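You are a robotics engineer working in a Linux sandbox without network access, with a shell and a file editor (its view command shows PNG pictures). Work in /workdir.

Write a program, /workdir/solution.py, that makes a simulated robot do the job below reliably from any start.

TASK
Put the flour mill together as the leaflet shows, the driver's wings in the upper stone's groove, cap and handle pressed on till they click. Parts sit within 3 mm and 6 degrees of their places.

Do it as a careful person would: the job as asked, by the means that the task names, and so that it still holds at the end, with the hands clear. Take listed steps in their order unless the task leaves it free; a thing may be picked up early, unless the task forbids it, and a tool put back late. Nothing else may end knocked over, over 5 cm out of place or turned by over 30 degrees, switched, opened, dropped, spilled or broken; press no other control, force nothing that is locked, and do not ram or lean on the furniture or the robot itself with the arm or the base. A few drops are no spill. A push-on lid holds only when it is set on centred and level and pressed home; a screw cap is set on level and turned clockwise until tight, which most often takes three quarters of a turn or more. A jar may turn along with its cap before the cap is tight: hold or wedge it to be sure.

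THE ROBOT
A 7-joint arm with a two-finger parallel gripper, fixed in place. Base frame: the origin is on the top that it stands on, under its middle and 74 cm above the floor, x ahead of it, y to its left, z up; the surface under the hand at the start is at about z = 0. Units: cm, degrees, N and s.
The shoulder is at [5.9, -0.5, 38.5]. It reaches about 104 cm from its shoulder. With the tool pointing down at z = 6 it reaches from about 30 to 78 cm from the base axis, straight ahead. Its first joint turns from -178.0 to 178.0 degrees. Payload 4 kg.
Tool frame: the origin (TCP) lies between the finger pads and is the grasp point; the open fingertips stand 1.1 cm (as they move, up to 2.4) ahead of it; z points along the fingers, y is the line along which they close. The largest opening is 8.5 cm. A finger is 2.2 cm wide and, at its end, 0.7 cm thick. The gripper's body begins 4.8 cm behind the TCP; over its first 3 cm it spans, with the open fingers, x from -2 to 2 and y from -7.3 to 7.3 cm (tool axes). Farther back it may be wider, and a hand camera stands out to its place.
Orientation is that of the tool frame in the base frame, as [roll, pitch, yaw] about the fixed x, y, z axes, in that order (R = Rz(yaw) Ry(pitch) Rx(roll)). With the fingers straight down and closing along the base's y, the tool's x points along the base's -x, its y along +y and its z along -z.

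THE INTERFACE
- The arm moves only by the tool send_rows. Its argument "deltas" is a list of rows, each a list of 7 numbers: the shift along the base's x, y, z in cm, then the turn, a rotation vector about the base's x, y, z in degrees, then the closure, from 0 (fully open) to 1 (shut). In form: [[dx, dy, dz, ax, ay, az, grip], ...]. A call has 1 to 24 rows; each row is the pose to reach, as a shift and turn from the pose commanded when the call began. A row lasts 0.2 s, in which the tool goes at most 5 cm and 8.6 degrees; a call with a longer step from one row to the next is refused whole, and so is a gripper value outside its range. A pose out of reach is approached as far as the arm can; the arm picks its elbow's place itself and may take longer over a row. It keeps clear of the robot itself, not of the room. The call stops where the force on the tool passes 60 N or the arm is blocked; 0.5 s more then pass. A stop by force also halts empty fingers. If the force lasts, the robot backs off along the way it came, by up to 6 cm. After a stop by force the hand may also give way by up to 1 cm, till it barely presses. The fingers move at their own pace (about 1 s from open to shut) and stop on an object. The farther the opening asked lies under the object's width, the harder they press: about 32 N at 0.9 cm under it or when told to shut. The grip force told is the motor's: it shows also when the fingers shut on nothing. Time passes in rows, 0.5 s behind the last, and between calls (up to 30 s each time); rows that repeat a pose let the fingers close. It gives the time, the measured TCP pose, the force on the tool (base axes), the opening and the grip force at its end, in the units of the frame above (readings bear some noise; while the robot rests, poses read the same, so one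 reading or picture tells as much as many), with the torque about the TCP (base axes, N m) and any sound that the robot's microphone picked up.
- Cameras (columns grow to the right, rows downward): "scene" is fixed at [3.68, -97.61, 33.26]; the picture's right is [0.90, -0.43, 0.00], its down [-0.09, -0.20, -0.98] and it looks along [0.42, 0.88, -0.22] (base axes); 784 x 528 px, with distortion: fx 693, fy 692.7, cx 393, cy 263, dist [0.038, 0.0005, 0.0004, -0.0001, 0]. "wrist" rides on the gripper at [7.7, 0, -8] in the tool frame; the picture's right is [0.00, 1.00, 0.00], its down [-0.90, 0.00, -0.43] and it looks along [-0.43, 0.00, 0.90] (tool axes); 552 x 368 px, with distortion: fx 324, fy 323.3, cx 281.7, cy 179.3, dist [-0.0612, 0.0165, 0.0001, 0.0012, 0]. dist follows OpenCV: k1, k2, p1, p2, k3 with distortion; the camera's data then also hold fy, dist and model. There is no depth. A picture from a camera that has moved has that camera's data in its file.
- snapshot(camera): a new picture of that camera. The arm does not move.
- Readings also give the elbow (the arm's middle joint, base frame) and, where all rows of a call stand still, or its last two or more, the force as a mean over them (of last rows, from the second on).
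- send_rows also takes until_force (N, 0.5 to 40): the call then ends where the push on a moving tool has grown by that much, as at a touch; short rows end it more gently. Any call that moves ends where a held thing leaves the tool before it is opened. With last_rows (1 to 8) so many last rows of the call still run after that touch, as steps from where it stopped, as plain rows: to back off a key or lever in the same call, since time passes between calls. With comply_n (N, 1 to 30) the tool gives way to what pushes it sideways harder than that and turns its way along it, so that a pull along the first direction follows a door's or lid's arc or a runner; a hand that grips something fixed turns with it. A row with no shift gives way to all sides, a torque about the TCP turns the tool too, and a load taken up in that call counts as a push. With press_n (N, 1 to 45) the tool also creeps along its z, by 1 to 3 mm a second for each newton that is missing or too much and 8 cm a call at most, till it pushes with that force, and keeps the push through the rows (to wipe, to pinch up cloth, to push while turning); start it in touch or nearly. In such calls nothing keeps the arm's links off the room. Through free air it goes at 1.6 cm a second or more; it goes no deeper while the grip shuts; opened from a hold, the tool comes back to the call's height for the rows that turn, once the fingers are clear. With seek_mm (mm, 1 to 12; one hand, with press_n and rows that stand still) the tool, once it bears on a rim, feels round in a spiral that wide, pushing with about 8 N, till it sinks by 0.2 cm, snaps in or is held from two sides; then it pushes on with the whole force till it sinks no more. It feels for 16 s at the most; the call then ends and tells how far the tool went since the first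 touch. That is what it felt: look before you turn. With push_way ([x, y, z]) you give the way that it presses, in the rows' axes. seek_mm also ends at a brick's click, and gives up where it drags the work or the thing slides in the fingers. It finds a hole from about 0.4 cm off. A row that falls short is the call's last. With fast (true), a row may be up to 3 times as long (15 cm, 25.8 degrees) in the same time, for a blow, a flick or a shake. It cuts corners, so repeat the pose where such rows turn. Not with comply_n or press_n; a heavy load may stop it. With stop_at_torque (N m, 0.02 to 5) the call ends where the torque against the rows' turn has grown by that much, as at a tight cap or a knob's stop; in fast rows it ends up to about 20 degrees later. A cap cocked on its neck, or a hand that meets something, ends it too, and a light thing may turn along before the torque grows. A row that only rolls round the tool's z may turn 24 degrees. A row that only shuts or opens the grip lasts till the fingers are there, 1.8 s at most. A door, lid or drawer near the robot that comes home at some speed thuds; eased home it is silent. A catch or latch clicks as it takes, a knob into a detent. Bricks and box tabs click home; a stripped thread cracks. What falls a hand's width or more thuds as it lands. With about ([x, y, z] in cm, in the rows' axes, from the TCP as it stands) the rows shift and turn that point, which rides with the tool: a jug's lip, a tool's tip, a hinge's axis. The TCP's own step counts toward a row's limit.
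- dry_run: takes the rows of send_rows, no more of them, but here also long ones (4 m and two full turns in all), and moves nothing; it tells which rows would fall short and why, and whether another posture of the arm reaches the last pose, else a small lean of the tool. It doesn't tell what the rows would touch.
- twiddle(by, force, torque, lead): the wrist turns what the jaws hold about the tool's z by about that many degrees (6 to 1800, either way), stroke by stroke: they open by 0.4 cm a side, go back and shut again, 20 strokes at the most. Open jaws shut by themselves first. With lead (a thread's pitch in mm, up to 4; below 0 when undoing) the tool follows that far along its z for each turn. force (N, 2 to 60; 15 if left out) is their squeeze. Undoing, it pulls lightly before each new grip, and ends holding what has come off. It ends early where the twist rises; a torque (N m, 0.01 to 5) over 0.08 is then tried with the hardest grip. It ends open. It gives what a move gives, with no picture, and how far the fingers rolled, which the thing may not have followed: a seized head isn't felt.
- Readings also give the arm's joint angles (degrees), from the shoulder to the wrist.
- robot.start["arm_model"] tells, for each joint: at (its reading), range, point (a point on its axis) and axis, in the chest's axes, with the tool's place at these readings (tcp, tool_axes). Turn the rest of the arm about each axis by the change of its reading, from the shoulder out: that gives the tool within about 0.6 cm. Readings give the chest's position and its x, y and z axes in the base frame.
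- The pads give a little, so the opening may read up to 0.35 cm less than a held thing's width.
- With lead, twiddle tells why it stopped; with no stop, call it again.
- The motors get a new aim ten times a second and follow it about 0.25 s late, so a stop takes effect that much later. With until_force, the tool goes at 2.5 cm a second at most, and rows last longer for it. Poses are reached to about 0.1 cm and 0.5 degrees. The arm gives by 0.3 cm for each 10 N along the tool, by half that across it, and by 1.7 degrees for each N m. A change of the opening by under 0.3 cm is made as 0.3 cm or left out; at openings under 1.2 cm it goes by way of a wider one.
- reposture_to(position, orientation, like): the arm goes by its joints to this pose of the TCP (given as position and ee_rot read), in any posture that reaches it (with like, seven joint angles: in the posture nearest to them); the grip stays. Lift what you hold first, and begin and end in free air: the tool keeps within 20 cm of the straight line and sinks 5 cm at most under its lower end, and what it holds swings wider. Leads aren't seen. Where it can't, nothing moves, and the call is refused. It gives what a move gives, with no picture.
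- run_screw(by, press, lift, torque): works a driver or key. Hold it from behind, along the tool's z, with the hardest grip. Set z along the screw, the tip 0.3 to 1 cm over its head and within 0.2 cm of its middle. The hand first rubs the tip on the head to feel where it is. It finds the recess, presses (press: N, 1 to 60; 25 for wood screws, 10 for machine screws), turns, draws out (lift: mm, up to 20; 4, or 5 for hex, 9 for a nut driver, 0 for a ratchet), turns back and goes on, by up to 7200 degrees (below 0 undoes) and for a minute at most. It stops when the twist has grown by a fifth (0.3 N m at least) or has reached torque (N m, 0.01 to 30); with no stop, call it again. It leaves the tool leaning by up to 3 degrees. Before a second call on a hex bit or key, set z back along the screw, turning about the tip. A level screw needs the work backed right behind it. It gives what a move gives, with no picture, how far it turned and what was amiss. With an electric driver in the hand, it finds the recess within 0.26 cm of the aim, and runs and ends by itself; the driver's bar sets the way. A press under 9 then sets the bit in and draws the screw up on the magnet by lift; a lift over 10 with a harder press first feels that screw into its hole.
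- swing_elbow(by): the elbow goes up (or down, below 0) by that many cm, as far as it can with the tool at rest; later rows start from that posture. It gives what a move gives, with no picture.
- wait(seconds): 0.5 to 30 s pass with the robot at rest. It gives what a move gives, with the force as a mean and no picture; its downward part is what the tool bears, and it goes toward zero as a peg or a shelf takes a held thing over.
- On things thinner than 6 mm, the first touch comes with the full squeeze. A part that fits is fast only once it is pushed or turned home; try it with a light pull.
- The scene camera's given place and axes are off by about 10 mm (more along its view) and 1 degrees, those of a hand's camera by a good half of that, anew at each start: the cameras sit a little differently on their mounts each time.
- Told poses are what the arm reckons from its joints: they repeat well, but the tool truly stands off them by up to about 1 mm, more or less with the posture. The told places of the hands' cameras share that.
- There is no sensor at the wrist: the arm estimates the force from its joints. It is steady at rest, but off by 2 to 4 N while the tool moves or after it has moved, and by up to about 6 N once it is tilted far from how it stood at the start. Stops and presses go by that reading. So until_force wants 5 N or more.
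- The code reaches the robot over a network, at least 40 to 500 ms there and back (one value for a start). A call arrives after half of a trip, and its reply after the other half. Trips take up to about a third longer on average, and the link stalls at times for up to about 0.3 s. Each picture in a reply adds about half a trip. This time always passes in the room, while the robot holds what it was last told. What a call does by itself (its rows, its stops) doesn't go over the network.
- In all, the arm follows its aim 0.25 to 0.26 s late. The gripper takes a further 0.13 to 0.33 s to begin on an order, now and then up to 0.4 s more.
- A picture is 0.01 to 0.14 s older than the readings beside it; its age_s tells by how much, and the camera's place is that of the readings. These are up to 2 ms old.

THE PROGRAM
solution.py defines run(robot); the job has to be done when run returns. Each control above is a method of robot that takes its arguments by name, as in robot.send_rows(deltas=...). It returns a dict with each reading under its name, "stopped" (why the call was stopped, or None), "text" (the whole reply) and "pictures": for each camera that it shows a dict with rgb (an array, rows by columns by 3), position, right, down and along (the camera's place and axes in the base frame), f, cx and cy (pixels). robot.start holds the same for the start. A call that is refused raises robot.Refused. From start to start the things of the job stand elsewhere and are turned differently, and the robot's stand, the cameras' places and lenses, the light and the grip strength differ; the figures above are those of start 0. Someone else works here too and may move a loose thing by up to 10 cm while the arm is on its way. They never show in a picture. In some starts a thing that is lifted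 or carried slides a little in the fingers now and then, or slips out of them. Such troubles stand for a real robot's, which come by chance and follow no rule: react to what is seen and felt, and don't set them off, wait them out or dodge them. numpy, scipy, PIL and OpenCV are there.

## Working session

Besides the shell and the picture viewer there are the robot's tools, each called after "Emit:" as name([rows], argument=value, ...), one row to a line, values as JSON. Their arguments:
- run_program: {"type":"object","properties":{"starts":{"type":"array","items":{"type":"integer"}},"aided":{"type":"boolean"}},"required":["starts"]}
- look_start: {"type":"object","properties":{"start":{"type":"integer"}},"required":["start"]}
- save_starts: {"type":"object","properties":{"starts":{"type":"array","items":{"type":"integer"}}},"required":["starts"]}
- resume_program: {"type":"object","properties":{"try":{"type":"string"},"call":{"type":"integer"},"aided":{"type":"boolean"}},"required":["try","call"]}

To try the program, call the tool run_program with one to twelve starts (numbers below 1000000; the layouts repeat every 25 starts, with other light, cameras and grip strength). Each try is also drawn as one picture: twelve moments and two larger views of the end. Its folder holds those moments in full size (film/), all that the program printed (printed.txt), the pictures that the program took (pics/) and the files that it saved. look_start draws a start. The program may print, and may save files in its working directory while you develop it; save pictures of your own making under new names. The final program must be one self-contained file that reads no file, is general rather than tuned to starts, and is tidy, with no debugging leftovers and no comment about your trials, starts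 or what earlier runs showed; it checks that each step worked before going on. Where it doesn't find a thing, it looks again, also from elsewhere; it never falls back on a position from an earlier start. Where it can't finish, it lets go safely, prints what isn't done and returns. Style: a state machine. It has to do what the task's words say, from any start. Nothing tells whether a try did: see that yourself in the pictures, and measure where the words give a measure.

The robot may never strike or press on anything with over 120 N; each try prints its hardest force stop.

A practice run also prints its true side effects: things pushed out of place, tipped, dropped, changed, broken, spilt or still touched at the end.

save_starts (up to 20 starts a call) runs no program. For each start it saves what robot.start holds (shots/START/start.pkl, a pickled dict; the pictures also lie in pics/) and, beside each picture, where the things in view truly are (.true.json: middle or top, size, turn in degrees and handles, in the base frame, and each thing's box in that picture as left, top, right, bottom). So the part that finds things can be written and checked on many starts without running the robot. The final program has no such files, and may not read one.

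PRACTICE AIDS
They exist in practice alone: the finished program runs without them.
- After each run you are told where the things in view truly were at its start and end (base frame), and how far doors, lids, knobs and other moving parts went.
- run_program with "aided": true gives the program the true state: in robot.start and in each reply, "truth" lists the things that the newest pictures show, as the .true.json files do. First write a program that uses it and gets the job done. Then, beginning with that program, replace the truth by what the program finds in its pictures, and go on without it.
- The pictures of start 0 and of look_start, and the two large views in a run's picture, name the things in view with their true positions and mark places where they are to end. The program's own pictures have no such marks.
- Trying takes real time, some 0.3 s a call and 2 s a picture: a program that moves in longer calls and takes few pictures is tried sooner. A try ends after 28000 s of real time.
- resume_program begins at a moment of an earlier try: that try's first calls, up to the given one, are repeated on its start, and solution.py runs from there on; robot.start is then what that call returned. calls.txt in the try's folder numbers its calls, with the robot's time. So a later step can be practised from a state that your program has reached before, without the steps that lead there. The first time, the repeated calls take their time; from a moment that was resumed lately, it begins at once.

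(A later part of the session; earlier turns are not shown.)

```bash
cd /workdir && cat src/f_kin.py src/j_arm.py
```

```text
# ----------------------------------------------------------------------------
# The arm's reach and the hand's bulk
# ----------------------------------------------------------------------------

SHOULDER_AT = np.array([6.0, 0.0, 38.48])
UPPER_ARM, FOREARM, WRIST_TO_TCP = 42.08, 31.44, 30.95
FARTHEST, NEAREST = 73.0, 25.2
FULL_OPENING = 8.52
DOWN = np.diag([1.0, -1.0, -1.0, 1.0])


def joints_for(tool):
    """The joint angles with the elbow up, or None out of reach."""
    wrist = tool[:3, 3] - WRIST_TO_TCP * tool[:3, 2] - SHOULDER_AT
    span = math.sqrt(wrist @ wrist)
    if not NEAREST - 0.3 < span < FARTHEST + 0.2:
        return None
    elbow = math.acos((span ** 2 - UPPER_ARM ** 2 - FOREARM ** 2) / (2 * UPPER_ARM * FOREARM))
    lean = (math.atan2(math.hypot(wrist[0], wrist[1]), wrist[2])
            - math.atan2(FOREARM * math.sin(elbow), UPPER_ARM + FOREARM * math.cos(elbow)))
    base = heading(wrist)
    m = (turn(y=-math.degrees(lean + elbow)) @ turn(z=-base) @ tool)[:3, :3] * (-1, -1, 1)
    return np.array([base, math.degrees(lean), 0.0, math.degrees(elbow), -heading(m[:, 2]),
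                     angle(m[:, 2], Z), -heading((-m[2, 0], m[2, 1]))])


def elbow_for(tool):
    q = joints_for(tool)
    return SHOULDER_AT if q is None else SHOULDER_AT + apply(turn(z=q[0]) @ turn(y=q[1]), Z * UPPER_ARM)


def passable(tool):
    q = joints_for(tool)
    return q is not None and abs(q[0]) < 88 and abs(q[4]) < 125 and 5 < q[5] < 118


def strain(tool):
    """How near the pose is to the arm's limits: 0 at ease, infinite beyond them."""
    q = joints_for(tool)
    if q is None or abs(q[0]) > 82 or abs(q[4]) > 115 or not 10 < q[5] < 114 or abs(q[6]) > 168:
        return math.inf
    over = ((abs(q[0]) - 60) / 20, (28 - q[3]) / 15, (q[3] - 135) / 10, (abs(q[4]) - 70) / 40, (22 - q[5]) / 12,
            (q[5] - 102) / 12, (abs(q[6]) - 125) / 35)
    return sum(max(v, 0) ** 2 for v in over)


def stance(tool):
    """A pose as its bearing, radius and height, the tool's tilt about the radial and side axes, and its spin."""
    arm = tool[:3, 3] - SHOULDER_AT
    local = turn(z=-heading(arm)) @ tool
    tilt = swing(-Z, local[:3, 2])
    return np.r_[heading(arm), math.hypot(*arm[:2]), tool[2, 3], rotvec(tilt)[:2],
                 heading((inverse(tilt) @ local)[:3, 0])]


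def from_stance(s):
    return shift(*SHOULDER_AT[:2]) @ turn(z=s[0]) @ shift(s[1], 0, s[2]) @ turn(s[3], s[4]) @ turn(z=s[5]) @ DOWN


def within_reach(tool):
    """The pose, leant about the TCP just as far as the wrist needs to get there."""
    arm = tool[:3, 3] - SHOULDER_AT
    span = np.linalg.norm(arm - WRIST_TO_TCP * tool[:3, 2])
    allowed = min(max(span, NEAREST), FARTHEST)
    if allowed == span:
        return tool
    far = np.linalg.norm(arm)
    wanted = math.acos(np.clip((far ** 2 + WRIST_TO_TCP ** 2 - allowed ** 2) / (2 * far * WRIST_TO_TCP), -1, 1))
    by = unit(np.cross(tool[:3, 2], arm)) * (angle(tool[:3, 2], arm) - math.degrees(wanted))
    return nudged(tool, np.r_[0, 0, 0, by])


def fingertip(opening):
    """How far the fingertips stand ahead of the TCP."""
    return math.sqrt(5.715 ** 2 - (0.5 * opening - 0.6) ** 2) - 3.29


@lru_cache(256)
def finger_boxes(opening):
    """The moving part of the hand, as (low, high) corners in the tool's frame."""
    inner, tip = opening / 2, fingertip(opening)
    one = np.array([[(-1.1, inner, tip - 1.3), (1.1, inner + 0.75, tip)],
                    [(-1.1, inner, tip - 3.75), (1.1, inner + 1.3, tip - 1.3)],
                    [(-1.9, inner, tip - 5.5), (1.9, inner + 3.1, tip - 3.75)],
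                    [(-1.95, inner * 0.6, -6.5), (1.95, min(inner + 2.6, 5.5), max(tip - 5.5, -4.8))],
                    [(-1.25, inner, -5.9), (1.25, min(inner + 4.2, 7.4), max(tip - 5.5, -4.8))]])
    other = one.copy()
    other[:, :, 1] = -one[:, ::-1, 1]
    return np.r_[one, other]


BODY_BOXES = np.array([[(-1.15, -3.8, -7.0), (1.15, 3.8, -4.85)],
                       [(-1.25, -7.4, -9.5), (1.25, 7.4, -5.85)],
                       [(-2.0, -4.5, -9.5), (2.0, 4.5, -6.2)],
                       [(-3.8, -4.3, -26.0), (3.8, 4.3, -7.0)],
                       [(3.5, -1.7, -12.0), (10.2, 1.7, -6.0)],
                       [(-5.9, -2.2, -11.5), (-3.0, 2.2, -6.0)],
                       [(3.0, -5.0, -17.0), (8.6, 5.0, -10.8)],
                       [(-5.5, -6.0, -36.5), (5.5, 6.0, -22.0)]])
BOX_CORNERS = np.array([(i, j, k) for i in (0, 1) for j in (0, 1) for k in (0, 1)])


def corners_of(boxes):
    return np.where(BOX_CORNERS, boxes[:, None, 1], boxes[:, None, 0]).reshape(-1, 3)


def cloud_gap(frame, boxes, cloud, most=3.0):
    """How near boxes that ride with a frame come to a cloud of points; below zero where they take one in."""
    local = (cloud - frame[:3, 3]) @ frame[:3, :3]
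    for axis in (2, 0, 1):
        along = local[:, axis]
        local = local[(along > boxes[:, 0, axis].min() - most) & (along < boxes[:, 1, axis].max() + most)]
    x, y, z = (np.maximum(boxes[:, 0, axis, None] - along, along - boxes[:, 1, axis, None])
               for axis, along in enumerate(local.T))
    inside = np.maximum(np.maximum(x, y), z).min(initial=most)
    if inside <= 0:
        return inside
    return math.sqrt((np.maximum(x, 0) ** 2 + np.maximum(y, 0) ** 2 + np.maximum(z, 0) ** 2).min(initial=most ** 2))


def hand_shape(opening):
    boxes = finger_boxes(opening)
    parts = [box(*b.T, IRON) for b in boxes[[0, 1, 2, 5, 6, 7]] + np.array([[-0.06], [0.06]])]
    return sum(parts[1:], parts[0])


# ----------------------------------------------------------------------------
# The arm
# ----------------------------------------------------------------------------

def camera_pose(picture):
    return pose(picture["position"], Rotation.from_matrix(
        np.c_[picture["right"], picture["down"], picture["along"]]).as_matrix())


class Arm:
    """Moves the robot. It keeps the latest readings, and the aim: the pose last commanded."""

    def __init__(self, robot):
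        self.robot = robot
        self.clicks = 0
        self.note(robot.start)
        self.aim = self.tool
        self.closure = 0.0
        self.told_mount = inverse(self.tool) @ camera_pose(robot.start["pictures"]["wrist"])

    def note(self, reply):
        self.tool = pose(reply["position"], Rotation.from_euler("xyz", reply["ee_rot"], degrees=True).as_matrix())
        self.opening = reply["grip_width"]
        self.force = np.array(reply["contact_force"], float)
        self.joints = reply["joint angles"]
        self.elbow = np.array(reply["elbow"], float)
        self.stopped = reply.get("stopped")
        self.clicks += any(line.startswith("heard") and ("snap" in line or "click" in line)
                           for line in reply.get("text", "").splitlines())

    def stance(self):
        now = stance(self.aim)
        now[5] += 360 * round((self.joints[6] - now[5]) / 360)
        return now

    def follow(self, poses, **stops):
        """Goes through the poses, a row each. False if something stopped it."""
        rows = []
        for before, after in zip([self.aim] + poses, poses):
            step = change(before, after)
            count = math.ceil(max(np.linalg.norm(step[:3]) / 4.8, np.linalg.norm(step[3:]) / 8.2, 1))
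            rows += [between(before, after, (k + 1) / count) for k in range(count)]
        for first in range(0, len(rows), 24):
            origin, batch = self.aim, rows[first:first + 24]
            self.note(self.robot.send_rows(deltas=[[*map(float, change(origin, row)), self.closure] for row in batch],
                                           **stops))
            self.aim = batch[-1]
            if self.stopped and "on the row's line" in self.stopped:
                passed = [between(a, b, k / 8) for a, b in zip([origin] + batch, batch) for k in range(9)]
                self.aim = min(passed, key=lambda aim: apart(aim, self.tool))
            elif self.stopped or "press_n" in stops or "comply_n" in stops:
                self.aim = self.tool
            elif apart(self.aim, self.tool) > 2.0:
                self.aim, self.stopped = self.tool, "it fell short"
            if self.stopped:
                return False
        return True

    def line(self, goal, pace=1.5, **stops):
        """Goes straight to a pose, by pace cm a row."""
        step = change(self.aim, goal)
        count = math.ceil(max(np.linalg.norm(step[:3]) / pace, np.linalg.norm(step[3:]) / (4 * max(pace, 0.3)), 1))
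        return self.follow([between(self.aim, goal, (k + 1) / count) for k in range(count)], **stops)

    def move_by(self, offset, pace=1.5, **stops):
        return self.line(within_reach(pose(offset) @ self.aim), pace, **stops)

    def lift_elbow(self):
        """The elbow drifts aside as the arm moves about; this brings it back on top."""
        sunk = (elbow_for(self.aim) - self.elbow)[2]
        if sunk > 1.5:
            with suppress(self.robot.Refused):
                self.note(self.robot.swing_elbow(by=float(sunk)))

    def open_to(self, opening):
        self.closure = float(np.clip(1 - opening / FULL_OPENING, 0, 1))
        self.follow([self.aim] * 3)

    def picture(self):
        """A picture from the hand, at rest in free air, where the aim can be set right by the readings."""
        self.note(self.robot.wait(seconds=0.5))
        picture = self.robot.snapshot(camera="wrist")["pictures"]["wrist"]
        self.tool = camera_pose(picture) @ inverse(self.told_mount)
        self.aim = between(self.aim, self.tool, 0.5 if apart(self.aim, self.tool) < 0.3 else 1.0)
        return picture
```

```bash
cd /workdir && cat src/i_plan.py src/k_eyes.py
```

```text
# ----------------------------------------------------------------------------
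# Planning grips, viewpoints and routes
# ----------------------------------------------------------------------------

Grip = namedtuple("Grip", "cost tool width centre")
Hold = namedtuple("Hold", "cost at tool opening")
NO_HOLD = Hold(math.inf, None, None, None)
REGRIP = 7.0


@lru_cache(None)
def grips_of(part):
    """The ways to hold a part. Each tool pose is in the part's frame."""
    grips = []
    for frame, width, cost, tilts, depths in part.pinches:
        for tilt, side in product(tilts, (0, 180)):
            for depth, shallow in depths:
                tool = frame @ turn(y=tilt) @ turn(z=side) @ DOWN @ shift(z=depth - fingertip(width))
                hand = np.r_[finger_boxes(width + 0.6), BODY_BOXES]
                if cloud_gap(tool, hand, part.shape.cloud) > 0.02:
                    grips.append(Grip(cost + shallow, tool, width, frame[:3, 3]))
    return grips


def effort(tool):
    tilt = angle(tool[:3, 2], -Z)
    return math.inf if tilt > 72 else strain(tool) + (tilt / 40) ** 2


def way_up(tool):
    """Upward, in the plane of the pads."""
    return unit(Z - tool[:3, 1] * tool[2, 1])


def best_hold(world, part, grip, poses, cloud, rise):
    """The best way to use a grip on a part at one of several poses, coming and going from above."""
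    best = NO_HOLD
    for cost, k in sorted((effort(at @ grip.tool), k) for k, at in enumerate(poses)):
        if cost >= best.cost:
            break
        at, tool = poses[k], poses[k] @ grip.tool
        above = [pose(way_up(tool) * height) @ tool for height in np.arange(0, rise + 2, 2.0)]
        shut = world.room(tool, grip.width, cloud)
        if shut < 0.05 or abs(tool[2, 1]) > 0.7 or math.isinf(strain(above[-1])):
            continue
        around = np.vstack([cloud, apply(at, part.shape.cloud)])
        for slack in (2.0, 1.3, 0.8):
            opening, gap = min(grip.width + slack, FULL_OPENING), shut
            for stage in above:
                gap = min(gap, world.room(stage, opening, around)) if gap >= 0.05 else gap
            total = cost + (max(0.6 - gap, 0) / 0.28) ** 2
            if gap >= 0.05 and total < best.cost:
                best = Hold(total, at, tool, opening)
            if gap >= 0.6:
                break
    return best


class Site:
    """A place where a part lies or is to be put. Its holds are worked out as they are asked for."""

    def __init__(self, world, part, at, cloud, rise=5.0):
        self.world, self.part, self.at, self.rise = world, part, at, rise
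        self.cloud = cloud[np.linalg.norm(cloud - at[:3, 3], axis=1) < 48]
        self.poses = [at @ same for same in part.turns]
        self.holds = {}
        self.least = np.array([min(effort(p @ grip.tool) for p in self.poses) for grip in grips_of(part)])

    def hold(self, k):
        if k not in self.holds:
            self.holds[k] = best_hold(self.world, self.part, grips_of(self.part)[k], self.poses, self.cloud, self.rise)
        return self.holds[k]


def best_move(source, target, shunned=(), limit=math.inf):
    """The cheapest grip that serves at both sites: its cost, the grip and the two holds."""
    grips = grips_of(source.part)
    extra = np.array([grip.cost + sum(2.0 * (angle(grip.tool[:3, 2], old.tool[:3, 2]) < 15
                                             and angle(grip.tool[:3, 0], old.tool[:3, 0]) < 15) for old in shunned)
                      for grip in grips])
    least = source.least + target.least + extra
    best = (limit, None, None, None)
    for k in np.argsort(least):
        if least[k] >= best[0]:
            break
        if source.hold(k).cost + target.least[k] + extra[k] < best[0]:
            total = source.hold(k).cost + target.hold(k).cost + extra[k]
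            if total < best[0]:
                best = (total, grips[k], source.hold(k), target.hold(k))
    return best


def parking_sites(world, name, cloud, rests):
    """Sites at a clear, flat place within easy reach: in the rests given, and in the one the part is in now."""
    part, at = PARTS[name], world.at[name]
    size = part.shape.radius + 1.5
    level = world.floor(SQUARES, size) == world.floor(SQUARES, -size)
    free = np.minimum(world.free_plan(), world.table).ravel()
    worth = (np.minimum(free, size + 8) - 0.4 * np.abs(np.linalg.norm(SQUARES - SHOULDER_AT[:2], axis=1) - 48)
             - 0.15 * np.linalg.norm(SQUARES - at[:2, 3], axis=1) - 99 * (free < size) - 99 * ~level)
    spot = SQUARES[worth.argmax()]
    place = shift(*spot, world.floor(spot[None])[0])
    present = max(part.rests, key=lambda rest: max((rest @ same)[2, :3] @ at[2, :3] for same in part.turns))
    return [Site(world, part, place @ turn(z=yaw) @ rest, cloud)
            for rest in rests + [present] * all(rest is not present for rest in rests)
            for yaw in range(0, 360 if abs(rest[2, 2]) < 0.9 else part.period or 1, 45)]


def plan_move(world, name, seat, rise, shunned):
    """The next move of a part toward its seat, by way of regrips if need be: grip, holds, and if it parks."""
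    part, cloud = PARTS[name], world.cloud(name)
    source, target = Site(world, part, world.at[name], cloud), Site(world, part, seat, cloud, rise)
    cost, *move = best_move(source, target, shunned)
    parks = False
    if cost > REGRIP + 4:
        steady = [rest for rest in part.rests[:3] if rest[2, 2] > -0.5]
        stops = [stop for stop in parking_sites(world, name, cloud, steady) if name != "spindle" or stop.at[2, 2] < 0.5]
        onward = np.array([best_move(stop, target)[0] + REGRIP for stop in stops])
        for k in 2 * list(np.flatnonzero(np.isinf(onward))):
            for j in np.argsort(onward)[:12]:
                if onward[j] + REGRIP < onward[k]:
                    onward[k] = best_move(stops[k], stops[j], (), onward[k] - onward[j] - REGRIP)[0] + REGRIP + onward[j]
        for k in np.argsort(onward):
            if onward[k] < cost:
                first, *option = best_move(source, stops[k], shunned, cost - onward[k])
                if option[0] is not None:
                    cost, move, parks = first + onward[k], option, True
    return None if math.isinf(cost) else (*move, parks)


def plan_aside(world, name):
    """A move that takes a part out of the way, in the form that plan_move gives."""
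    cloud = world.cloud(name)
    source = Site(world, PARTS[name], world.at[name], cloud)
    cost, *move = min((best_move(source, stop) for stop in parking_sites(world, name, cloud, [])), key=score_of)
    return None if math.isinf(cost) else (*move, True)


def viewpoints(mount, target, distance, slant, others, spin):
    """Tool poses that aim the camera at a target, best first: at ease, at the slant, and unlike the other eyes."""
    options = []
    for lean, out, roll in product(range(-45, 46, 15), range(-60, 46, 15), range(-135, 136, 15)):
        if math.hypot(lean, out) <= 62:
            tool = turn(z=heading(target - SHOULDER_AT)) @ turn(lean, out) @ turn(z=roll) @ DOWN
            camera = tool @ mount
            tool[:3, 3] = target - camera[:3, 3] - camera[:3, 2] * distance
            alike = sum(max(0.0, 1 - angle(camera[:3, 2], target - eye) / 42) for eye in others)
            cost = (strain(tool) + ((angle(camera[:3, 2], -Z) - slant) / 15) ** 2 + 5 * alike
                    + abs(roll - spin) / 250 + (math.hypot(lean, out) / 30) ** 2)
            if cost < 12:
                options.append((cost, tool))
    return sorted(options, key=lambda option: option[0])


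def leg(a, b, bulge=0.0, pace=1.5, begin=0.0, piece=1.0):
    """Poses along a piece of the way from one stance to another, starting and ending gently."""
    span = b - a
    length = math.hypot(math.radians(span[0]) * max(a[1], b[1]), abs(span[1]) + 2 * abs(bulge), span[2])
    turning = np.linalg.norm(span[3:5]) + abs(span[5]) + abs(span[0])
    count = math.ceil(1.6 * piece * max(length / pace, turning / min(7.0, 4 * pace)))
    shares = begin + piece * (1 - np.cos(np.arange(1, count + 1) * math.pi / max(count, 1))) / 2
    return [within_reach(from_stance(a + span * s + np.array([0, bulge * math.sin(math.pi * s), 0, 0, 0, 0])))
            for s in shares]


def route(world, a, b, opening, cloud, held):
    """The lowest clear way between two stances: up, over and down, as (from, to, bulge) legs. None if there is none."""
    def clear(poses, need):
        return all(passable(tool) and world.room(tool, opening, cloud, held) >= need(tool)
                   for tool in poses[::4] + poses[2::4] + poses[1::2])

    first, last = within_reach(from_stance(a)), within_reach(from_stance(b))
    gaps = [min(world.room(tool, opening, cloud, held) - 0.15, 0.8) for tool in (first, last)]

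    def in_passing(tool):
        return min(2.0, *(gap + 0.25 * np.linalg.norm(tool[:3, 3] - end[:3, 3]) for gap, end in zip(gaps, (first, last))))

    if clear(leg(a, b), in_passing):
        return [(a, b, 0.0)]
    for height in np.arange(min(a[2], b[2]) + 3, 58, 3.0):
        up, over = a.copy(), b.copy()
        up[2], over[2] = max(a[2], height), max(b[2], height)
        for bulge in (0.0, 7.0, -7.0):
            if (clear(leg(up, over, bulge), in_passing) and clear(leg(a, up), lambda tool: gaps[0])
                    and clear(leg(over, b), lambda tool: gaps[1])):
                return [(a, up, 0.0), (up, over, bulge), (over, b, 0.0)]
    return None


# ----------------------------------------------------------------------------
# Moving about and looking
# ----------------------------------------------------------------------------

PLAINEST_FIRST = ("hopper", "bed stone", "runner stone", "bar", "driver", "cap", "drawer", "hoop", "crank", "spring",
                  "handle")


class Setback(Exception):
    """A step did not go as planned."""


class Scout:
    """Takes the hand from place to place, and keeps the world up to date with what its camera sees."""

    def __init__(self, robot):
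        self.arm = Arm(robot)
        self.world = World()
        self.mount = self.arm.told_mount
        self.table = np.zeros(4)
        self.held = None
        self.in_hand = None
        self.passed_over = ()

    def load(self):
        return (PARTS[self.held].shape, self.in_hand) if self.held else None

    def way_to(self, goal):
        return route(self.world, self.arm.stance(), stance(goal), round(self.arm.opening, 1),
                     self.world.cloud(self.held), self.load())

    def go(self, goal, pace=4.5):
        """Goes through free air to a pose."""
        legs = self.way_to(goal)
        if legs is None:
            raise Setback("no clear way")
        dbg("go", stance(goal), "over", legs[0][1][2], len(legs))  #dbg
        for a, b, bulge in legs:
            pieces = math.ceil(abs(b[5] - a[5]) / 70 + 1e-6) if np.abs(b - a).max() > 0.02 else 0
            for k in range(pieces):
                if not self.arm.follow(leg(a, b, bulge, pace, k / pieces, 1 / pieces)):
                    raise Setback("stopped on the way: " + self.arm.stopped)
                self.arm.lift_elbow()

    def snap(self):
        view = View(self.arm.picture(), self.arm.tool, self.mount, self.table)
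        view.hand = (hand_shape(self.arm.opening), self.arm.tool)
        view.screens = [view.hand]
        return view

    def screened(self, views, *without):
        for view in views:
            view.screens = [view.hand] + self.world.things(self.held, *without)
            if self.held and self.held not in without:
                view.screens.append((PARTS[self.held].shape, view.tool @ self.in_hand))
        return views

    def look(self, target, distance, slant, count, name=None, eyes=()):
        """Pictures of a place from several sides; if a part is named, with little in front of it."""
        views, eyes, cloud = [], list(eyes), self.world.cloud()
        specks = apply(self.world.at[name], self.world.shapes[name].specks) if name else np.array([target])
        for _ in range(count):
            choices = []
            for cost, tool in viewpoints(self.mount, np.asarray(target), distance, slant, eyes, self.arm.stance()[5]):
                if len(choices) == 25:
                    break
                if self.world.room(tool, FULL_OPENING, cloud) > 2.0:
                    eye, covered = (tool @ self.mount)[:3, 3], np.zeros(len(specks), bool)
                    for shape, at in self.world.things(name):
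                        covered |= hidden(shape, apply(inverse(at), eye), apply(inverse(at), specks))
                    choices.append((cost + 5 * covered.mean(), tool))
            choices.sort(key=lambda choice: choice[0])
            goal = next((tool for _, tool in choices[:6] if self.way_to(tool)), None)
            if goal is None:
                return views + (self.look(target, distance + 6, slant, count - len(views), name, eyes)
                                if distance < 70 else [])
            self.go(goal)
            views.append(self.snap())
            eyes.append(views[-1].eye)
        return views

    def seek(self, name, views, region=True, propped=False):
        """Searches the views for a thing, in a region of the plan. Gives its likeness and pose."""
        part, world = PARTS[name], self.world
        shape, floor = part.shape, world.ground_of(name)
        free = world.free_plan(name, "peg", *self.passed_over) > 1.0
        if name == "board":
            free &= world.floor(SQUARES).reshape(free.shape) == 0
        amount = plan_map(shape.stuff[0], floor(SQUARES, 0.0) + part.sprawl[:, 2].max() / 2, self.screened(views, name))
        allowed = (free | propped) & (world.table > 2) & region
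        spots = likely_spots(part, amount, free, allowed, 3 if shape.radius > 10 else 4)
        score, at = search(part, spots, views, floor, max(3.0, 0.45 * shape.radius), propped)
        dbg("seek", name, score, err(name, at))  #dbg
        return score, at

    def survey(self, aside):
        """Looks round, turned aside by some degrees; learns how the camera sits, and notes where things are."""
        world = self.world = World()
        self.arm.open_to(FULL_OPENING)
        self.arm.move_by(Z * max(38 - self.arm.tool[2, 3], 0), 4)
        views = []
        for bearing, radius, out in ((45, 42, -10), (35, 54, -28), (0, 54, -28), (-35, 54, -28), (-45, 42, -10),
                                     (0, 40, -5)):
            self.go(from_stance([bearing + aside, radius, 47, 0, out, 0]))
            views.append(self.snap())
        self.table = table_colour(views)
        for view in views:
            view.table = self.table
        world.table = table_top(views)
        region = True
        for name in ("housing", "leaflet"):
            score, at = self.seek(name, views, region)
            if score < FOUND - 0.08:
                raise Setback(f"the {name} is not to be seen")
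            world.at[name], region = at, np.linalg.norm(PLAN - at[:2, 3], axis=2) < 45
        world.unseen_below = 17.5
        views += self.calibrate(views)
        self.find_boards(views)
        for board in world.boards:
            eyes = []
            for x, y in ((-7, -7), (7, -7), (7, 7), (-7, 7)):
                views += self.look(apply(board, (x, y, BOARD)), 40, 18, 1, eyes=eyes[-1:])
                eyes.append(views[-1].eye)
        world.table = table_top(self.screened(views))
        facing = world.at["housing"][:3, 0]
        world.wall = facing, (SQUARES[world.table.ravel() > 0] @ facing[:2]).max()
        dbg("wall", world.wall[1] - world.at["housing"][:3, 3] @ facing)  #dbg
        world.at["leaflet"] = settle(PARTS["leaflet"].shape, world.at["leaflet"], self.screened(views, "leaflet"), 1.5)
        dbg("leaflet", err("leaflet", world.at["leaflet"]))  #dbg
        self.find_boards(views)
        self.find_socket(views)
        for name in 2 * PLAINEST_FIRST:
            if name not in world.at:
                score, at = self.seek(name, views)
                if score > FOUND:
                    world.at[name] = at
        world.unseen_below = 0.0

    def calibrate(self, older):
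        """Learns the camera's true place on the hand from close views of the housing, from all round."""
        world, part = self.world, PARTS["housing"]
        views, centre = [], apply(world.at["housing"], (0, -1.25, DECK))
        for distance, slant in ((30, 5), (25, 30), (23, 20), (28, 35), (22, 15), (25, 30), (34, 25)):
            views += self.look(centre, distance, slant, 1, eyes=[view.eye for view in views])
        _, at = search(part, [centre[:2]], self.screened(views, "housing"), world.floor, 2.5)
        self.mount, (world.at["housing"],) = calibrate([(part.shape, on_table(at))], views, self.mount,
                                                       np.geomspace(10, 1, 20))
        for view in older + views:
            view.mounted(self.mount)
        dbg("mount", change(self.arm.told_mount, self.mount), likeness(part.shape, world.at["housing"], views), err("housing", world.at["housing"]))  #dbg
        return views

    def find_boards(self, views):
        self.world.boards = []
        for _ in range(2):
            score, at = self.seek("board", views)
            if score > FOUND - 0.08:
                self.world.boards.append(settle(PARTS["board"].shape, at, views, 0.5))

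    def find_socket(self, views):
        """Finds the corner of a board at which the spindle stands in its socket."""
        shape, moves, guesses = PARTS["spindle"].shape + SOCKET + PEG, lattice(2.4, 0.3), []
        for board, yaw in product(self.world.boards, (0, 90, 180, 270)):
            at = board @ turn(z=yaw) @ SOCKET_AT
            near = clearest(self.screened(views), shape, at, 5)
            scores = likeness(shape, at, near, moves, 0.2)
            guesses.append((scores.max(), pose(moves[scores.argmax()]) @ at))
        score, at = max(guesses, key=score_of, default=(0, None))
        dbg("socket", np.array([g[0] for g in guesses]), err("spindle", at))  #dbg
        if score > 0.25:
            self.world.at.update(socket=at, peg=at, spindle=at)

    def measure(self, name):
        """Looks closely at a loose part where it is thought to be. Gives how well it matches there."""
        part, world = PARTS[name], self.world
        centre = apply(world.at[name], part.shape.middle)
        if name == "spindle" and world.at[name][2, 2] > 0.9:
            views = self.screened(self.look(centre + 3 * Z, 22, 45, 3, name), name)
            at = max((fit(part.shape, world.at[name] @ turn(z=yaw), views, leeway((0.15, 0.15, 0.1), (2, 2, 20)),
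                          about=np.zeros(3))[0] for yaw in (0, 22, 45, 67)),
                     key=lambda at: likeness(part.shape, at, views)[0])
            score = likeness(part.shape, at, views)[0]
        else:
            views = self.screened(self.look(centre, 16 + 1.2 * part.shape.radius, 28, 3, name), name)
            floor = world.ground_of(name)
            score, at = search(part, [centre[:2]], views, floor, 2.0, name != "housing")
            if at is not None:
                score, at = polish(part.shape, at, views, floor)
        dbg("measure", name, score, err(name, at)); show(f"measure {name}", views, part.shape, at)  #dbg
        if score > FOUND:
            world.at[name] = at
        return score

    def find(self, name):
        """Looks for a part that is not where it was thought to be: round about there, then all over the table."""
        world = self.world
        last, best = world.at.pop(name, None), (FOUND, None)
        grid = SQUARES[(SQUARES % 28 == 0).all(1) & (world.table.ravel() > 0)]
        grid = grid[np.abs(np.linalg.norm(grid - SHOULDER_AT[:2], axis=1) - 60) < 42]
        rounds = [(sorted(grid, key=heading), 1, world.table > -1)]
        if last is not None:
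            rounds.insert(0, ([last[:2, 3]], 3, np.linalg.norm(PLAN - last[:2, 3], axis=2) < 20))
        for places, count, region in rounds:
            views = [view for x, y in places for view in self.look((x, y, 2.0), 38, 20, count)]
            for _ in range(3):
                score, at = self.seek(name, views, region, name != "housing")
                if score < FOUND - 0.1:
                    break
                world.at[name] = at
                best = max(best, (self.measure(name), world.at.pop(name)), key=score_of)
                if best[0] > SURE - 0.04:
                    break
                region = region & (np.linalg.norm(PLAN - apply(at, PARTS[name].shape.middle)[:2], axis=2) > 4)
            if best[0] > SURE - 0.04:
                break
        if best[1] is not None:
            world.at[name] = best[1]
        return best[1] is not None
```

```bash
cd /workdir && cat src/n_job.py
```

```text
# ----------------------------------------------------------------------------
# The job, as a state machine
# ----------------------------------------------------------------------------

# seat: the part's pose in the mill's frame. entry: how far from the seat it first meets anything.
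# guide: the part that it has to line up with there. bed: the part that it lines up with in the end.
# short: how far from the seat the fingers take it. snug: within that of the seat, a touch means that it is on.
# finish: the state that brings it home once it is let go. way: the side from which it comes.
Step = namedtuple("Step", "name seat entry guide bed short snug finish way", defaults=(0.0, 0.35, "check", Z))
SPINDLE_FOOT = 4.0
SPINDLE_TIP = SPINDLE_FOOT + SPINDLE_LENGTH


def threaded(name, height, guide, bed, **more):
    return Step(name, shift(z=height), SPINDLE_TIP - height, guide, bed, **more)


STEPS = [
    Step("bed stone", shift(z=DECK), BUSH_TOP - DECK, "housing", "housing"),
    Step("runner stone", shift(z=DECK + STONE), 0.0, "housing", "housing"),
    Step("spindle", shift(z=SPINDLE_FOOT), DECK + 2 * STONE - SPINDLE_FOOT, "housing", "housing", snug=2.6),
    threaded("driver", 9.8, "spindle", "runner stone"),
    threaded("spring", 12.2, "spindle", "driver"),
    threaded("hoop", DECK, "housing", "runner stone", short=2.2, snug=4.7, finish="rock"),
    threaded("hopper", 11.0, "hoop", "hoop"),
    threaded("bar", 14.9, "spindle", "hopper"),
    threaded("crank", 16.6, "spindle", "bar"),
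    threaded("cap", 18.2, "spindle", "spindle", snug=0.8, finish="click"),
    Step("handle", shift(PIN_AT, 0, 17.4), PIN_TOP - 0.8, "crank", "crank", snug=0.8, finish="click"),
    Step("drawer", shift(0, FRONT, SILL), 7.8, "housing", "housing", short=2.9, snug=3.5, finish="shut", way=-Y),
]
HOVER, SLIDE, TOUCH = 1.3, 2.0, 7.0
MOST_SETBACKS, MOST_PECKS, MOST_PUSHES, MOST_NUDGES = 10, 24, 24, 3


class Job(Scout):
    """Each state is a method that does one thing, checks it, and names the next state."""

    def __init__(self, robot):
        super().__init__(robot)
        self.step, self.done = STEPS[0], []
        self.setbacks, self.nudges, self.shunned = 0, Counter(), []
        self.clicks_before, self.mill_in_doubt = 0, False
        self.grip = self.source = self.target = None
        self.parking = False
        self.turned, self.drop = np.eye(4), 0.0

    @property
    def next_look(self):
        return "inspect" if self.step.name in self.done else "check"

    @property
    def clicked(self):
        return self.arm.clicks > self.clicks_before

    @property
    def entry(self):
        return 0.0 if self.parking else self.step.entry

    @property
    def way(self):
        return Z if self.parking else self.world.at["housing"][:3, :3] @ self.step.way

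    def run(self, state="start"):
        while state != "end":
            dbg("==", state, self.step.name); checkpoint(self, state)  #dbg
            try:
                state = getattr(self, state)()
            except (Setback, self.arm.robot.Refused) as setback:
                dbg("!! setback", state, setback)  #dbg
                self.setbacks += 1
                state = "recover" if self.setbacks <= MOST_SETBACKS else "give_up"

    def count_setback(self):
        """Notes a setback that the state itself has an answer to."""
        self.setbacks += 1
        if self.setbacks > MOST_SETBACKS:
            raise Setback("it has been tried too often")

    def mill_frame(self, name):
        """The mill's frame as a seated part has it: moved to that part's axis at its top, and turned with it."""
        housing, part = self.world.at["housing"], PARTS[name]
        local = inverse(housing) @ self.world.at[name]
        top = apply(local, (0, 0, part.shape.corners[:, 2].max()))
        return housing @ shift(*top[:2]) @ turn(z=wrap(heading(local[:3, 0]), part.period) if part.period else 0)

    def track(self, height):
        """The pose of the part on its way down, at a height over its seat."""
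        if self.parking:
            return raised(self.target.at, height)
        step = self.step
        high = step.entry - 1.9
        low = max(high - 1.5, 0.3 * high)
        share = np.interp(height, (low, high), (0, 1)) if high > 0 else 1
        frame = between(self.mill_frame(step.bed), self.mill_frame(step.guide), share)
        return pose(self.way * height + Z * min(height / 10, 0.2) * (1 - self.way[2])) @ frame @ step.seat @ self.turned

    def height(self):
        """How far the held part is over its seat."""
        return (self.arm.tool @ self.in_hand - self.track(0))[:3, 3] @ self.way

    def on_mill(self, at):
        """Whether a part at this pose is over the place where it belongs."""
        seat = self.world.at["housing"] @ self.step.seat
        return np.linalg.norm(at[:2, 3] - seat[:2, 3]) < 2.5 and at[2, 3] > seat[2, 3] - 1.5

    def holding(self):
        return abs(self.arm.opening - self.grip.width) < max(0.25, 0.15 * self.grip.width)

    def must_hold(self):
        if not self.holding():
            raise Setback("it is not in the fingers")

    def start(self):
        self.survey(20 * (self.setbacks % 3) - 60 * (self.setbacks % 3 == 2))
        return "locate"

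    def locate(self):
        if len(self.done) >= LIMIT: return "end"  #dbg
        self.passed_over = ("housing", *self.done)
        if self.mill_in_doubt:
            self.find_mill()
        if len(self.done) == len(STEPS):
            return "inspect"
        self.step = STEPS[len(self.done)]
        name, enough = self.step.name, SURE - 0.04 if self.setbacks > 1 else FOUND
        if not (name in self.world.at and self.measure(name) > enough or self.find(name)):
            raise Setback("it is not to be seen")
        return "plan"

    def move_mill(self, to):
        """Notes a new pose of the housing. What is on it goes along."""
        move = to @ inverse(self.world.at["housing"])
        for name in ("housing", *self.done):
            self.world.at[name] = move @ self.world.at[name]

    def find_mill(self):
        before = self.world.at["housing"]
        found = self.measure("housing") > FOUND or self.find("housing")
        now, self.world.at["housing"] = self.world.at.get("housing"), before
        if not found:
            raise Setback("the mill is not to be seen")
        self.move_mill(now if now[:3, 0] @ before[:3, 0] > 0 else now @ shift(y=-2.5) @ turn(z=180))
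        self.mill_in_doubt = False

    def see_mill(self, views):
        """Makes sure that the mill still stands where it stood, give or take a little."""
        shape, views = PARTS["housing"].shape, self.screened(views, "housing")
        belief = leeway((0.1, 0.1, 0.01), (0.01, 0.01, 0.3))
        at = fit(shape, self.world.at["housing"], views, belief, (3, 2, 1.5, 1, 1))[0]
        dbg("mill", likeness(shape, at, views), err("housing", at))  #dbg
        if likeness(shape, at, views)[0] < FOUND - 0.1:
            self.find_mill()
        else:
            self.move_mill(at)

    def mill_has_moved(self, view):
        """Whether a picture that should show the housing fairly well shows it gone from its place."""
        shape, at, views = PARTS["housing"].shape, self.world.at["housing"], self.screened([view], "housing")
        return view.open_to(apply(at, shape.specks)).mean() > 0.22 and not stays(shape, at, views, 10.0, 0.14)

    def plan(self):
        step, self.parking = self.step, False
        self.drop = 0.0 if self.on_mill(self.world.at[step.name]) else step.short
        goal = pose(self.way * self.drop) @ self.world.at["housing"] @ step.seat
        move = plan_move(self.world, step.name, goal, step.entry * self.way[2] + HOVER, self.shunned)
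        if move is None:
            return "make_room"
        self.grip, self.source, self.target, self.parking = move
        self.turned, self.drop = (np.eye(4), 0.0) if self.parking else (inverse(goal) @ self.target.at, self.drop)
        dbg("plan", self.grip.cost, self.grip.tool[:3, 3], self.source.cost, stance(self.source.tool), self.source.opening, self.target.cost, stance(self.target.tool), self.target.opening, self.parking)  #dbg
        return "pick"

    def make_room(self):
        """Where no grip will do, looks at the loose parts next to the wanted one, and sets one of them aside."""
        world, wanted = self.world, self.step.name
        self.count_setback()

        def distance(step):
            shape = PARTS[step.name].shape
            return cloud_gap(world.at[step.name], shape.bounds, apply(world.at[wanted], PARTS[wanted].shape.cloud), 9)

        loose = [step for step in STEPS if step.name in world.at and step.name not in (wanted, "spindle", *self.done)]
        for step in sorted((step for step in loose if distance(step) < 4), key=distance):
            before = distance(step)
            if self.measure(step.name) < FOUND:
                del world.at[step.name]
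            if step.name not in world.at or distance(step) > before + 0.5:
                return "plan"
            move = plan_aside(world, step.name)
            if move:
                self.grip, self.source, self.target, self.parking = move
                self.step, self.turned, self.drop = step, np.eye(4), 0.0
                return "pick"
        return "locate"

    def grasp(self, above):
        """Comes down on the part from a height, if it is still where it was seen, and closes the fingers on it."""
        name, arm, grip = self.step.name, self.arm, self.grip
        shape, at, up = PARTS[name].shape, self.source.at, way_up(self.source.tool)
        self.go(within_reach(pose(up * above) @ self.source.tool))
        arm.open_to(self.source.opening)
        views = self.screened([self.snap()], name)
        at = fit(shape, at, views, leeway((0.1, 0.1, 0.04), (0.3, 0.3, 1)), (3, 2, 1.5, 1, 1))[0]
        dbg("before pick", likeness(shape, at, views), change(self.source.at, at)); show("pick", views, shape, at)  #dbg
        if name not in self.done and not stays(shape, at, views, 2.0, 0.22):
            raise Setback("it has moved")
        tool = at @ grip.tool
        if not (arm.line(pose(up * 3) @ tool, 1.0, until_force=12) and arm.line(tool, 0.3, until_force=9)):
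            if apart(arm.tool, tool) > 0.45:
                self.shunned.append(grip)
                raise Setback("the fingers met something")
        arm.open_to(0)
        off = apply(inverse(arm.tool), tool[:3, 3])
        dbg("gripped", arm.opening, grip.width, off)  #dbg
        if not self.holding():
            self.shunned.append(grip)
            raise Setback("the fingers did not close on it")
        self.held, self.in_hand = name, shift(off[0], 0, off[2]) @ inverse(grip.tool)

    def pick(self):
        at = self.source.at
        clear = self.entry + HOVER + SLIDE - (at[2, 3] - self.track(0)[2, 3]) if self.on_mill(at) else 0.0
        self.grasp(max(5.0, clear))
        self.clicks_before = self.arm.clicks
        self.arm.move_by(way_up(self.source.tool) * max(6.0, clear), 0.6)
        self.must_hold()
        return "carry"

    def see_held(self, earlier=()):
        """Finds how the part sits between the pads, from a new picture and earlier ones. Gives the picture."""
        part, view = PARTS[self.held], self.snap()
        self.must_hold()
        views = [each.taken_from(view.tool) for each in earlier] + self.screened([view], self.held)
        score, at = find_held(part, view.tool @ self.in_hand, self.grip, views)
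        dbg("held", score, change(view.tool @ self.in_hand @ pose(self.grip.centre), at @ pose(self.grip.centre)), err(self.held, at)); show("held", views[-1:], part.shape, at)  #dbg
        self.in_hand = inverse(view.tool) @ at
        return view

    def see_guide(self, views):
        """Sets the place of the guide right, by the pictures that also show the held part."""
        name, world = self.step.guide, self.world
        shape, before = PARTS[name].shape, world.at[name]
        if name == "spindle":
            self.see_spindle(views, 0.3)
        else:
            belief = leeway((0.08, 0.08, 0.02), (0.05, 0.05, 0.3))
            world.at[name] = fit(shape, before, self.screened(views, name), belief, (3, 2, 1.5, 1, 1))[0]
        dbg("guide", likeness(shape, world.at[name], views), change(before @ shift(z=shape.corners[:, 2].max()), world.at[name] @ shift(z=shape.corners[:, 2].max())), err(name, world.at[name])); show("guide", views[-1:], shape, world.at[name])  #dbg

    def see_spindle(self, views, lean):
        """Finds how the seated spindle leans and is turned."""
        shape, at = PARTS["spindle"].shape, self.world.at["spindle"]
        views, belief = self.screened(views, "spindle"), leeway((0.02, 0.02, 0.03), (lean, lean, 3 * lean))
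        starts = [nudged(at, np.r_[0, 0, 0, step]) for step in lattice(1.5 * lean, 1.0)]
        fits = [fit(shape, start, views, belief, (3, 2, 1.5, 1, 1), STILL[0], at)[0] for start in starts]
        self.world.at["spindle"] = max(fits, key=lambda at: likeness(shape, at, views)[0])

    def carry(self):
        self.go(within_reach(raised(self.track(self.entry + HOVER), SLIDE) @ inverse(self.in_hand)), 3.0)
        return "align"

    def align(self):
        views = [self.see_held()]
        if not (self.parking or self.setbacks) and self.mill_has_moved(views[0]):
            return "put_back"
        for _ in range(3):
            self.arm.line(self.track(self.entry + HOVER) @ inverse(self.in_hand), 0.5)
            before = self.in_hand
            views = [views[-1], self.see_held(views[-1:])]
            if apart(before, self.in_hand) < 0.3:
                break
        if not self.parking:
            self.see_guide(views)
        self.arm.line(self.track(self.entry + 0.7) @ inverse(self.in_hand), 0.3, until_force=TOUCH)
        return "insert"

    def descend(self, down_to, aside):
        """Lowers the held part along its track, a little aside of it, till it touches. False if it did."""
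        start = self.height()
        heights = np.linspace(start, down_to, 2 + int(abs(start - down_to) / 0.14))[1:]
        fading = np.clip((heights + 1) / start, 0, 1) if start > 1 else np.ones(len(heights))
        poses = [nudged(self.track(height), aside * share) for height, share in zip(heights, fading)]
        free = self.arm.follow([at @ inverse(self.in_hand) for at in poses], until_force=TOUCH)
        dbg("  descend", free, self.height(), aside, self.arm.force, self.arm.clicks)  #dbg
        self.must_hold()
        return free

    def rub(self):
        """Slides and turns the caught part to and fro under a light push, so that it can drop in."""
        at, phases = self.track(self.height() - 0.15), np.linspace(0, 2 * math.pi, 72)
        across = self.mill_frame(self.step.bed)[:3, 1]
        self.arm.follow([nudged(at, np.r_[across * 0.18 * math.sin(phase), Z * 2.5 * math.sin(6 * phase)])
                         @ inverse(self.in_hand) for phase in phases], until_force=15)

    def insert(self):
        """Lowers the part to its seat. Where it catches, lifts it a hair and tries again beside that place."""
        aside, pecks, caught, snug = np.zeros(6), 0, math.inf, 0.35 if self.parking else self.step.snug
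        for _ in range(MOST_PECKS):
            if self.descend(self.drop or -1.0, aside) and not self.drop:
                self.see_held()
                if self.height() < -0.7 and not self.parking:
                    raise Setback("it finds nothing to rest on")
            if self.height() < max(snug, self.drop + 0.2):
                return "release"
            if self.height() < caught - 0.4:
                pecks = 0
            if pecks % 8 == 0:
                self.see_held()
                if self.height() < snug or self.parking:
                    return "release"
            caught, pecks = self.height(), pecks + 1
            if self.held == "driver" and caught < 1.1 and pecks % 2:
                aside = np.zeros(6)
                self.rub()
                continue
            spread = (0.12 if caught > self.entry - 0.5 or self.held == "spindle" else 0.06) * math.sqrt(pecks)
            aside = np.r_[apply(swing(Z, self.way) @ turn(z=137.5 * pecks), (spread, 0, 0)),
                          Z * (0, 1, -1)[pecks % 3] * min(pecks / 2, 5) * max(self.way[2], 0.2)]
            self.arm.move_by(self.way * 0.35, 0.35)
            self.arm.line(nudged(self.track(caught + 0.35), aside) @ inverse(self.in_hand), 0.3)
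        if caught < min(SLIDE, self.entry - 1.0):
            return "release"
        raise Setback("it does not go in")

    def let_go(self):
        arm, name = self.arm, self.held
        self.world.at[name] = arm.tool @ self.in_hand
        arm.open_to(self.target.opening)
        self.held = None
        arm.move_by(way_up(arm.tool) * max(5.0, self.entry * self.way[2] + 1.0), 0.8)
        arm.open_to(FULL_OPENING)

    def release(self):
        self.let_go()
        return "locate" if self.parking else self.step.finish

    def put_back(self):
        """Frees the hand, so as to look for the mill afresh."""
        self.target, self.parking, self.drop, self.mill_in_doubt = self.source, True, 0.0, True
        self.count_setback()
        return "carry"

    def proud(self):
        """How far from its seat the part is thought to be."""
        return (self.world.at[self.step.name] - self.track(0))[:3, 3] @ self.way

    def best_pushers(self, choices, opening):
        """Of several sets of tool poses, given in the frame of the seated part, the set that suits the arm best."""
        home, cloud, spin = self.track(0), self.world.cloud(self.step.name), self.arm.stance()[5]

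        def cost(tool):
            return effort(tool) + 10 * max(1.0 - self.world.room(tool, opening, cloud), 0) + abs(stance(tool)[5] - spin) / 200

        return min(([home @ each for each in choice] for choice in choices), key=lambda tools: sum(map(cost, tools)))

    def rock(self):
        """Works the snug hoop down over the stones, with the open fingertips on one side and the other in turn."""
        arm, edge = self.arm, shift(-1.1, 0, fingertip(FULL_OPENING))
        tools = self.best_pushers([[turn(z=yaw + side) @ shift(3.5, 0, 5.4) @ turn(y=25) @ edge @ turn(z=side + spin) @ DOWN
                                    for side in (0, 180)] for yaw in range(0, 180, 15) for spin in (0, 180)], FULL_OPENING)
        sides, gains, lead = [self.proud()] * 2, [1.0, 1.0], 1.0
        for k in range(MOST_PUSHES):
            side = k % 2
            self.go(raised(tools[side], max(sides) + 1.4))
            arm.line(raised(tools[side], max(min(sides) - lead, -1.1)), 0.3, until_force=36)
            height = (arm.tool - tools[side])[2, 3]
            dbg("  rock", height, arm.force)  #dbg
            gains[side], sides[side] = sides[side] - height, height
            lead += 0.2 * (gains[side] < 0.4)
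            arm.move_by(Z * 2.5, 0.8)
            self.world.at["hoop"] = self.track(max(*sides, 0))
            if max(gains) < 0.15 and (max(sides) < 0.2 or lead > 2.2):
                break
        return "check"

    def click(self):
        """Presses the part home with the shut fingertips, harder each time, till it clicks."""
        arm, top = self.arm, PARTS[self.step.name].shape.corners[:, 2].max()
        tool, = self.best_pushers([[shift(z=top + fingertip(0)) @ turn(z=yaw) @ DOWN] for yaw in range(0, 360, 15)], 0)
        arm.open_to(0)
        self.go(raised(tool, self.proud() + 1.4))
        arm.line(raised(tool, -1.0), 0.2, until_force=TOUCH)
        dbg("  touch", (arm.tool - tool)[2, 3], arm.force, arm.clicks)  #dbg
        for force in (9, 13, 17, 21, 26, 31, 38, 45):
            if not self.clicked:
                arm.follow([arm.aim] * 6, press_n=force)
                dbg("  press", force, (arm.tool - tool)[2, 3], arm.force, arm.clicks)  #dbg
        self.world.at[self.step.name] = self.track(max((arm.tool - tool)[2, 3], 0))
        arm.move_by(Z * 5, 0.8)
        arm.open_to(FULL_OPENING)
        return "check"

    def shut(self):
        """Pushes the drawer in by its knob, with the side of the shut fingers."""
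        arm = self.arm
        tool, = self.best_pushers([[shift(0, -3.4, 0.7) @ turn(x=lean) @ turn(z=yaw) @ DOWN @ shift(z=-fingertip(0))]
                                   for lean in (0, 10, 20) for yaw in (-90, 90)], 0)
        arm.open_to(0)
        self.go(pose(self.way * (self.proud() + 1.6)) @ tool)
        arm.line(pose(self.way * -0.8) @ tool, 0.2, until_force=TOUCH)
        dbg("  touch", (arm.tool - tool)[:3, 3] @ self.way, arm.force, arm.clicks)  #dbg
        self.world.at["drawer"] = self.track(max((arm.tool - tool)[:3, 3] @ self.way, 0))
        arm.move_by(self.way * 2, 0.8)
        arm.move_by(Z * 6)
        arm.open_to(FULL_OPENING)
        return self.next_look

    def check(self):
        """Looks whether the part sits in its place."""
        name, world = self.step.name, self.world
        shape, left_at = PARTS[name].shape, world.at[name]
        world.at[name] = self.track(0)
        centre = apply(world.at[name], shape.middle)
        if "spindle" in self.done + [name] and name != "drawer":
            centre = (centre + apply(world.at["spindle"], (0, 0, SPINDLE_LENGTH))) / 2
        views = self.look(centre, 22, 38, 3, name)
        self.see_mill(views)
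        views, seat, guesses = self.screened(views, name), self.track(0), []
        for height in np.arange(0, self.entry + 1, 0.4):
            moves = lattice(0.6, 0.15)
            scores = likeness(shape, self.track(height), views, moves, 0.1)
            guesses.append((scores.max(), pose(moves[scores.argmax()]) @ self.track(height)))
        starts = [left_at, seat] + [at for _, at in leading(guesses, 2)]
        fits = [fit(shape, at, views, leeway(0.3, 3), (3, 2, 2, 1.5, 1.5, 1, 1))[0] for at in starts]
        score, at = max(((likeness(shape, at, views)[0], at) for at in fits), key=score_of)
        world.at[name] = at
        if "spindle" in self.done + [name]:
            self.see_spindle(views, 1.0)
            dbg("spindle", change(np.eye(4), inverse(world.at["housing"]) @ world.at["spindle"]), err("spindle", world.at["spindle"]))  #dbg
        dbg("check", score, self.misfit(self.step), err(name, at)); show("check", views, shape, at, [(PARTS["spindle"].shape, world.at["spindle"])])  #dbg
        if score < FOUND - 0.08:
            self.count_setback()
            world.at[name] = left_at
            if not self.find(name):
                world.at[name] = left_at
                raise Setback("it is not to be seen")
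            return "plan"
        return self.verdict()

    def verdict(self):
        """Says how to go on from where the part was just seen."""
        step = self.step
        aside, height = self.misfit(step)
        if step.finish == "click":
            home = self.clicked
        else:
            home = height < 0.35 and aside < (0.2 if step.finish == "shut" else 1.3)
        if not home:
            self.count_setback()
            beside = np.linalg.norm((self.track(self.proud()) - self.world.at[step.name])[:3, 3])
            return step.finish if step.finish != "check" and beside < 1.2 and self.proud() < step.snug else "plan"
        if step.name == "runner stone" and self.wants_nudge(step):
            return "straighten"
        self.done.append(step.name)
        self.setbacks, self.shunned = 0, []
        self.world.pile = DECK + STONE * min(len(self.done), 2)
        return "locate"

    def true_place(self, step, at):
        """Of the poses in which a part is in its place, the nearest to a pose."""
        seat, period = self.world.at["housing"] @ step.seat, PARTS[step.name].period
        yaw = heading((inverse(seat) @ at)[:3, 0])
        return seat @ turn(z=yaw - wrap(yaw, period) if period else yaw)

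    def misfit(self, step):
        """How far any point of a part is beside its place, and how far above or below."""
        at, corners = self.world.at[step.name], PARTS[step.name].shape.corners
        off = apply(at, corners) - apply(self.true_place(step, at), corners)
        return np.array([np.linalg.norm(off[:, :2], axis=1).max(), np.abs(off[:, 2]).max()])

    def wants_nudge(self, step):
        return self.misfit(step)[0] > 0.22 and self.nudges[step.name] < MOST_NUDGES

    def straighten(self):
        """Pinches a part that is on but out of true, and slides it to its place."""
        step, world = self.step, self.world
        self.nudges[step.name] += 1
        site = Site(world, PARTS[step.name], world.at[step.name], world.cloud(step.name))
        _, self.grip, self.source, self.target = best_move(site, site, self.shunned)
        if self.grip is None:
            return self.next_look
        dbg("plan", self.grip.cost, self.grip.tool[:3, 3], self.source.cost, stance(self.source.tool), self.source.opening)  #dbg
        self.grasp(5.0)
        self.see_held()
        at = self.arm.tool @ self.in_hand
        move = change(at, self.true_place(step, at)) * (1, 1, 0, 0, 0, 1)
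        self.arm.line(nudged(self.arm.tool, move, at[:3, 3]), 0.1, until_force=TOUCH)
        dbg("nudged", move, self.arm.force, self.arm.stopped)  #dbg
        self.let_go()
        return self.next_look

    def inspect(self):
        """Looks the whole mill over, and has what is out of true set right."""
        world, steps = self.world, {step.name: step for step in STEPS}
        views = self.look(apply(world.at["housing"], (1.5, -1.5, 13)), 27, 35, 3)
        views += self.look(apply(world.at["housing"], (0, FRONT, 6)), 26, 40, 1, "drawer")
        self.see_mill(views)
        astray = []
        for name in ("hoop", "hopper", "bar", "crank", "cap", "handle", "drawer"):
            shape, seen = PARTS[name].shape, self.screened(views, name)
            at = self.mill_frame("crank") @ steps[name].seat if name in ("cap", "handle") else world.at[name]
            at = best_turn(shape, at, seen, 12) if name in ("bar", "crank") else at
            world.at[name] = fit(shape, at, seen, leeway(0.3, (1, 1, 3)), (3, 2, 2, 1.5, 1.5, 1, 1))[0]
            dbg("inspect", name, likeness(shape, world.at[name], seen), self.misfit(steps[name]), err(name, world.at[name]))  #dbg
            if self.misfit(steps[name]).max() > 0.5 or likeness(shape, world.at[name], seen)[0] < 0.12:
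                astray.append(name)
        show("inspect", views, PARTS["hopper"].shape + PARTS["housing"].shape.moved(shift(z=-11)), world.at["hopper"], [(PARTS[n].shape, world.at[n]) for n in ("bar", "crank", "cap", "handle", "drawer")])  #dbg
        for name, state in (("bar", "straighten"), ("cap", "straighten"), ("handle", "straighten"), ("drawer", "shut")):
            if self.wants_nudge(steps[name]):
                self.step = steps[name]
                self.nudges[name] += state == "shut"
                return state
        print("Not quite in place: " + ", ".join(astray) if astray else "The mill is put together.")
        return "end"

    def lift_clear(self):
        """Takes the held part back out the way it went in."""
        if self.way[2] < 0.5 and self.height() < self.entry + 0.5:
            self.arm.line(self.track(self.entry + HOVER) @ inverse(self.in_hand), 0.6, until_force=15)
        self.arm.move_by(Z * np.clip(self.entry + HOVER + SLIDE - self.height(), 2, 16), 0.6, until_force=15)

    def back_off(self):
        """Gets the empty fingers clear of whatever they were at."""
        arm = self.arm
        if self.grip and arm.opening < FULL_OPENING - 0.5:
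            arm.open_to(max(arm.opening, min(self.grip.width + 0.8, FULL_OPENING)))
            arm.move_by(way_up(arm.tool) * 6, 0.8, until_force=15)
        arm.open_to(FULL_OPENING)

    def recover(self):
        """Gets the hand clear after a setback, and goes on from what it has or has not in its fingers."""
        if self.world.unseen_below:
            return "start"
        at = self.arm.tool @ self.in_hand if self.held else None
        if self.held and self.holding():
            if not self.parking and self.on_mill(at) and -0.7 < self.height() < self.step.snug:
                return "release"
            self.lift_clear()
            return "carry" if self.parking or self.setbacks % 2 or self.on_mill(self.source.at) else "put_back"
        self.held = None
        self.back_off()
        if at is None:
            at = self.world.at.get(self.step.name)
        else:
            self.world.at[self.step.name] = raised(at, self.world.ledge(at[None, :3, 3])[0] - at[2, 3])
        return "check" if at is not None and self.on_mill(at) and self.step.name not in self.done else "locate"

    def give_up(self):
        """Sets down what it holds, gets clear, and tells what is left."""
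        with suppress(Setback, self.arm.robot.Refused):
            if self.held and self.holding():
                with suppress(Setback):
                    self.lift_clear()
                    self.go(raised(self.source.at, self.entry + HOVER) @ inverse(self.in_hand), 3.0)
                self.arm.move_by(Z * (1 - self.arm.tool[2, 3]), 0.4, until_force=TOUCH)
                self.let_go()
            self.back_off()
        print("Not done:", ", ".join(step.name for step in STEPS[len(self.done):]) or "the last look over the mill")
        return "end"


def run(robot):
    return dev_run(robot)  #dbg
    Job(robot).run()
```

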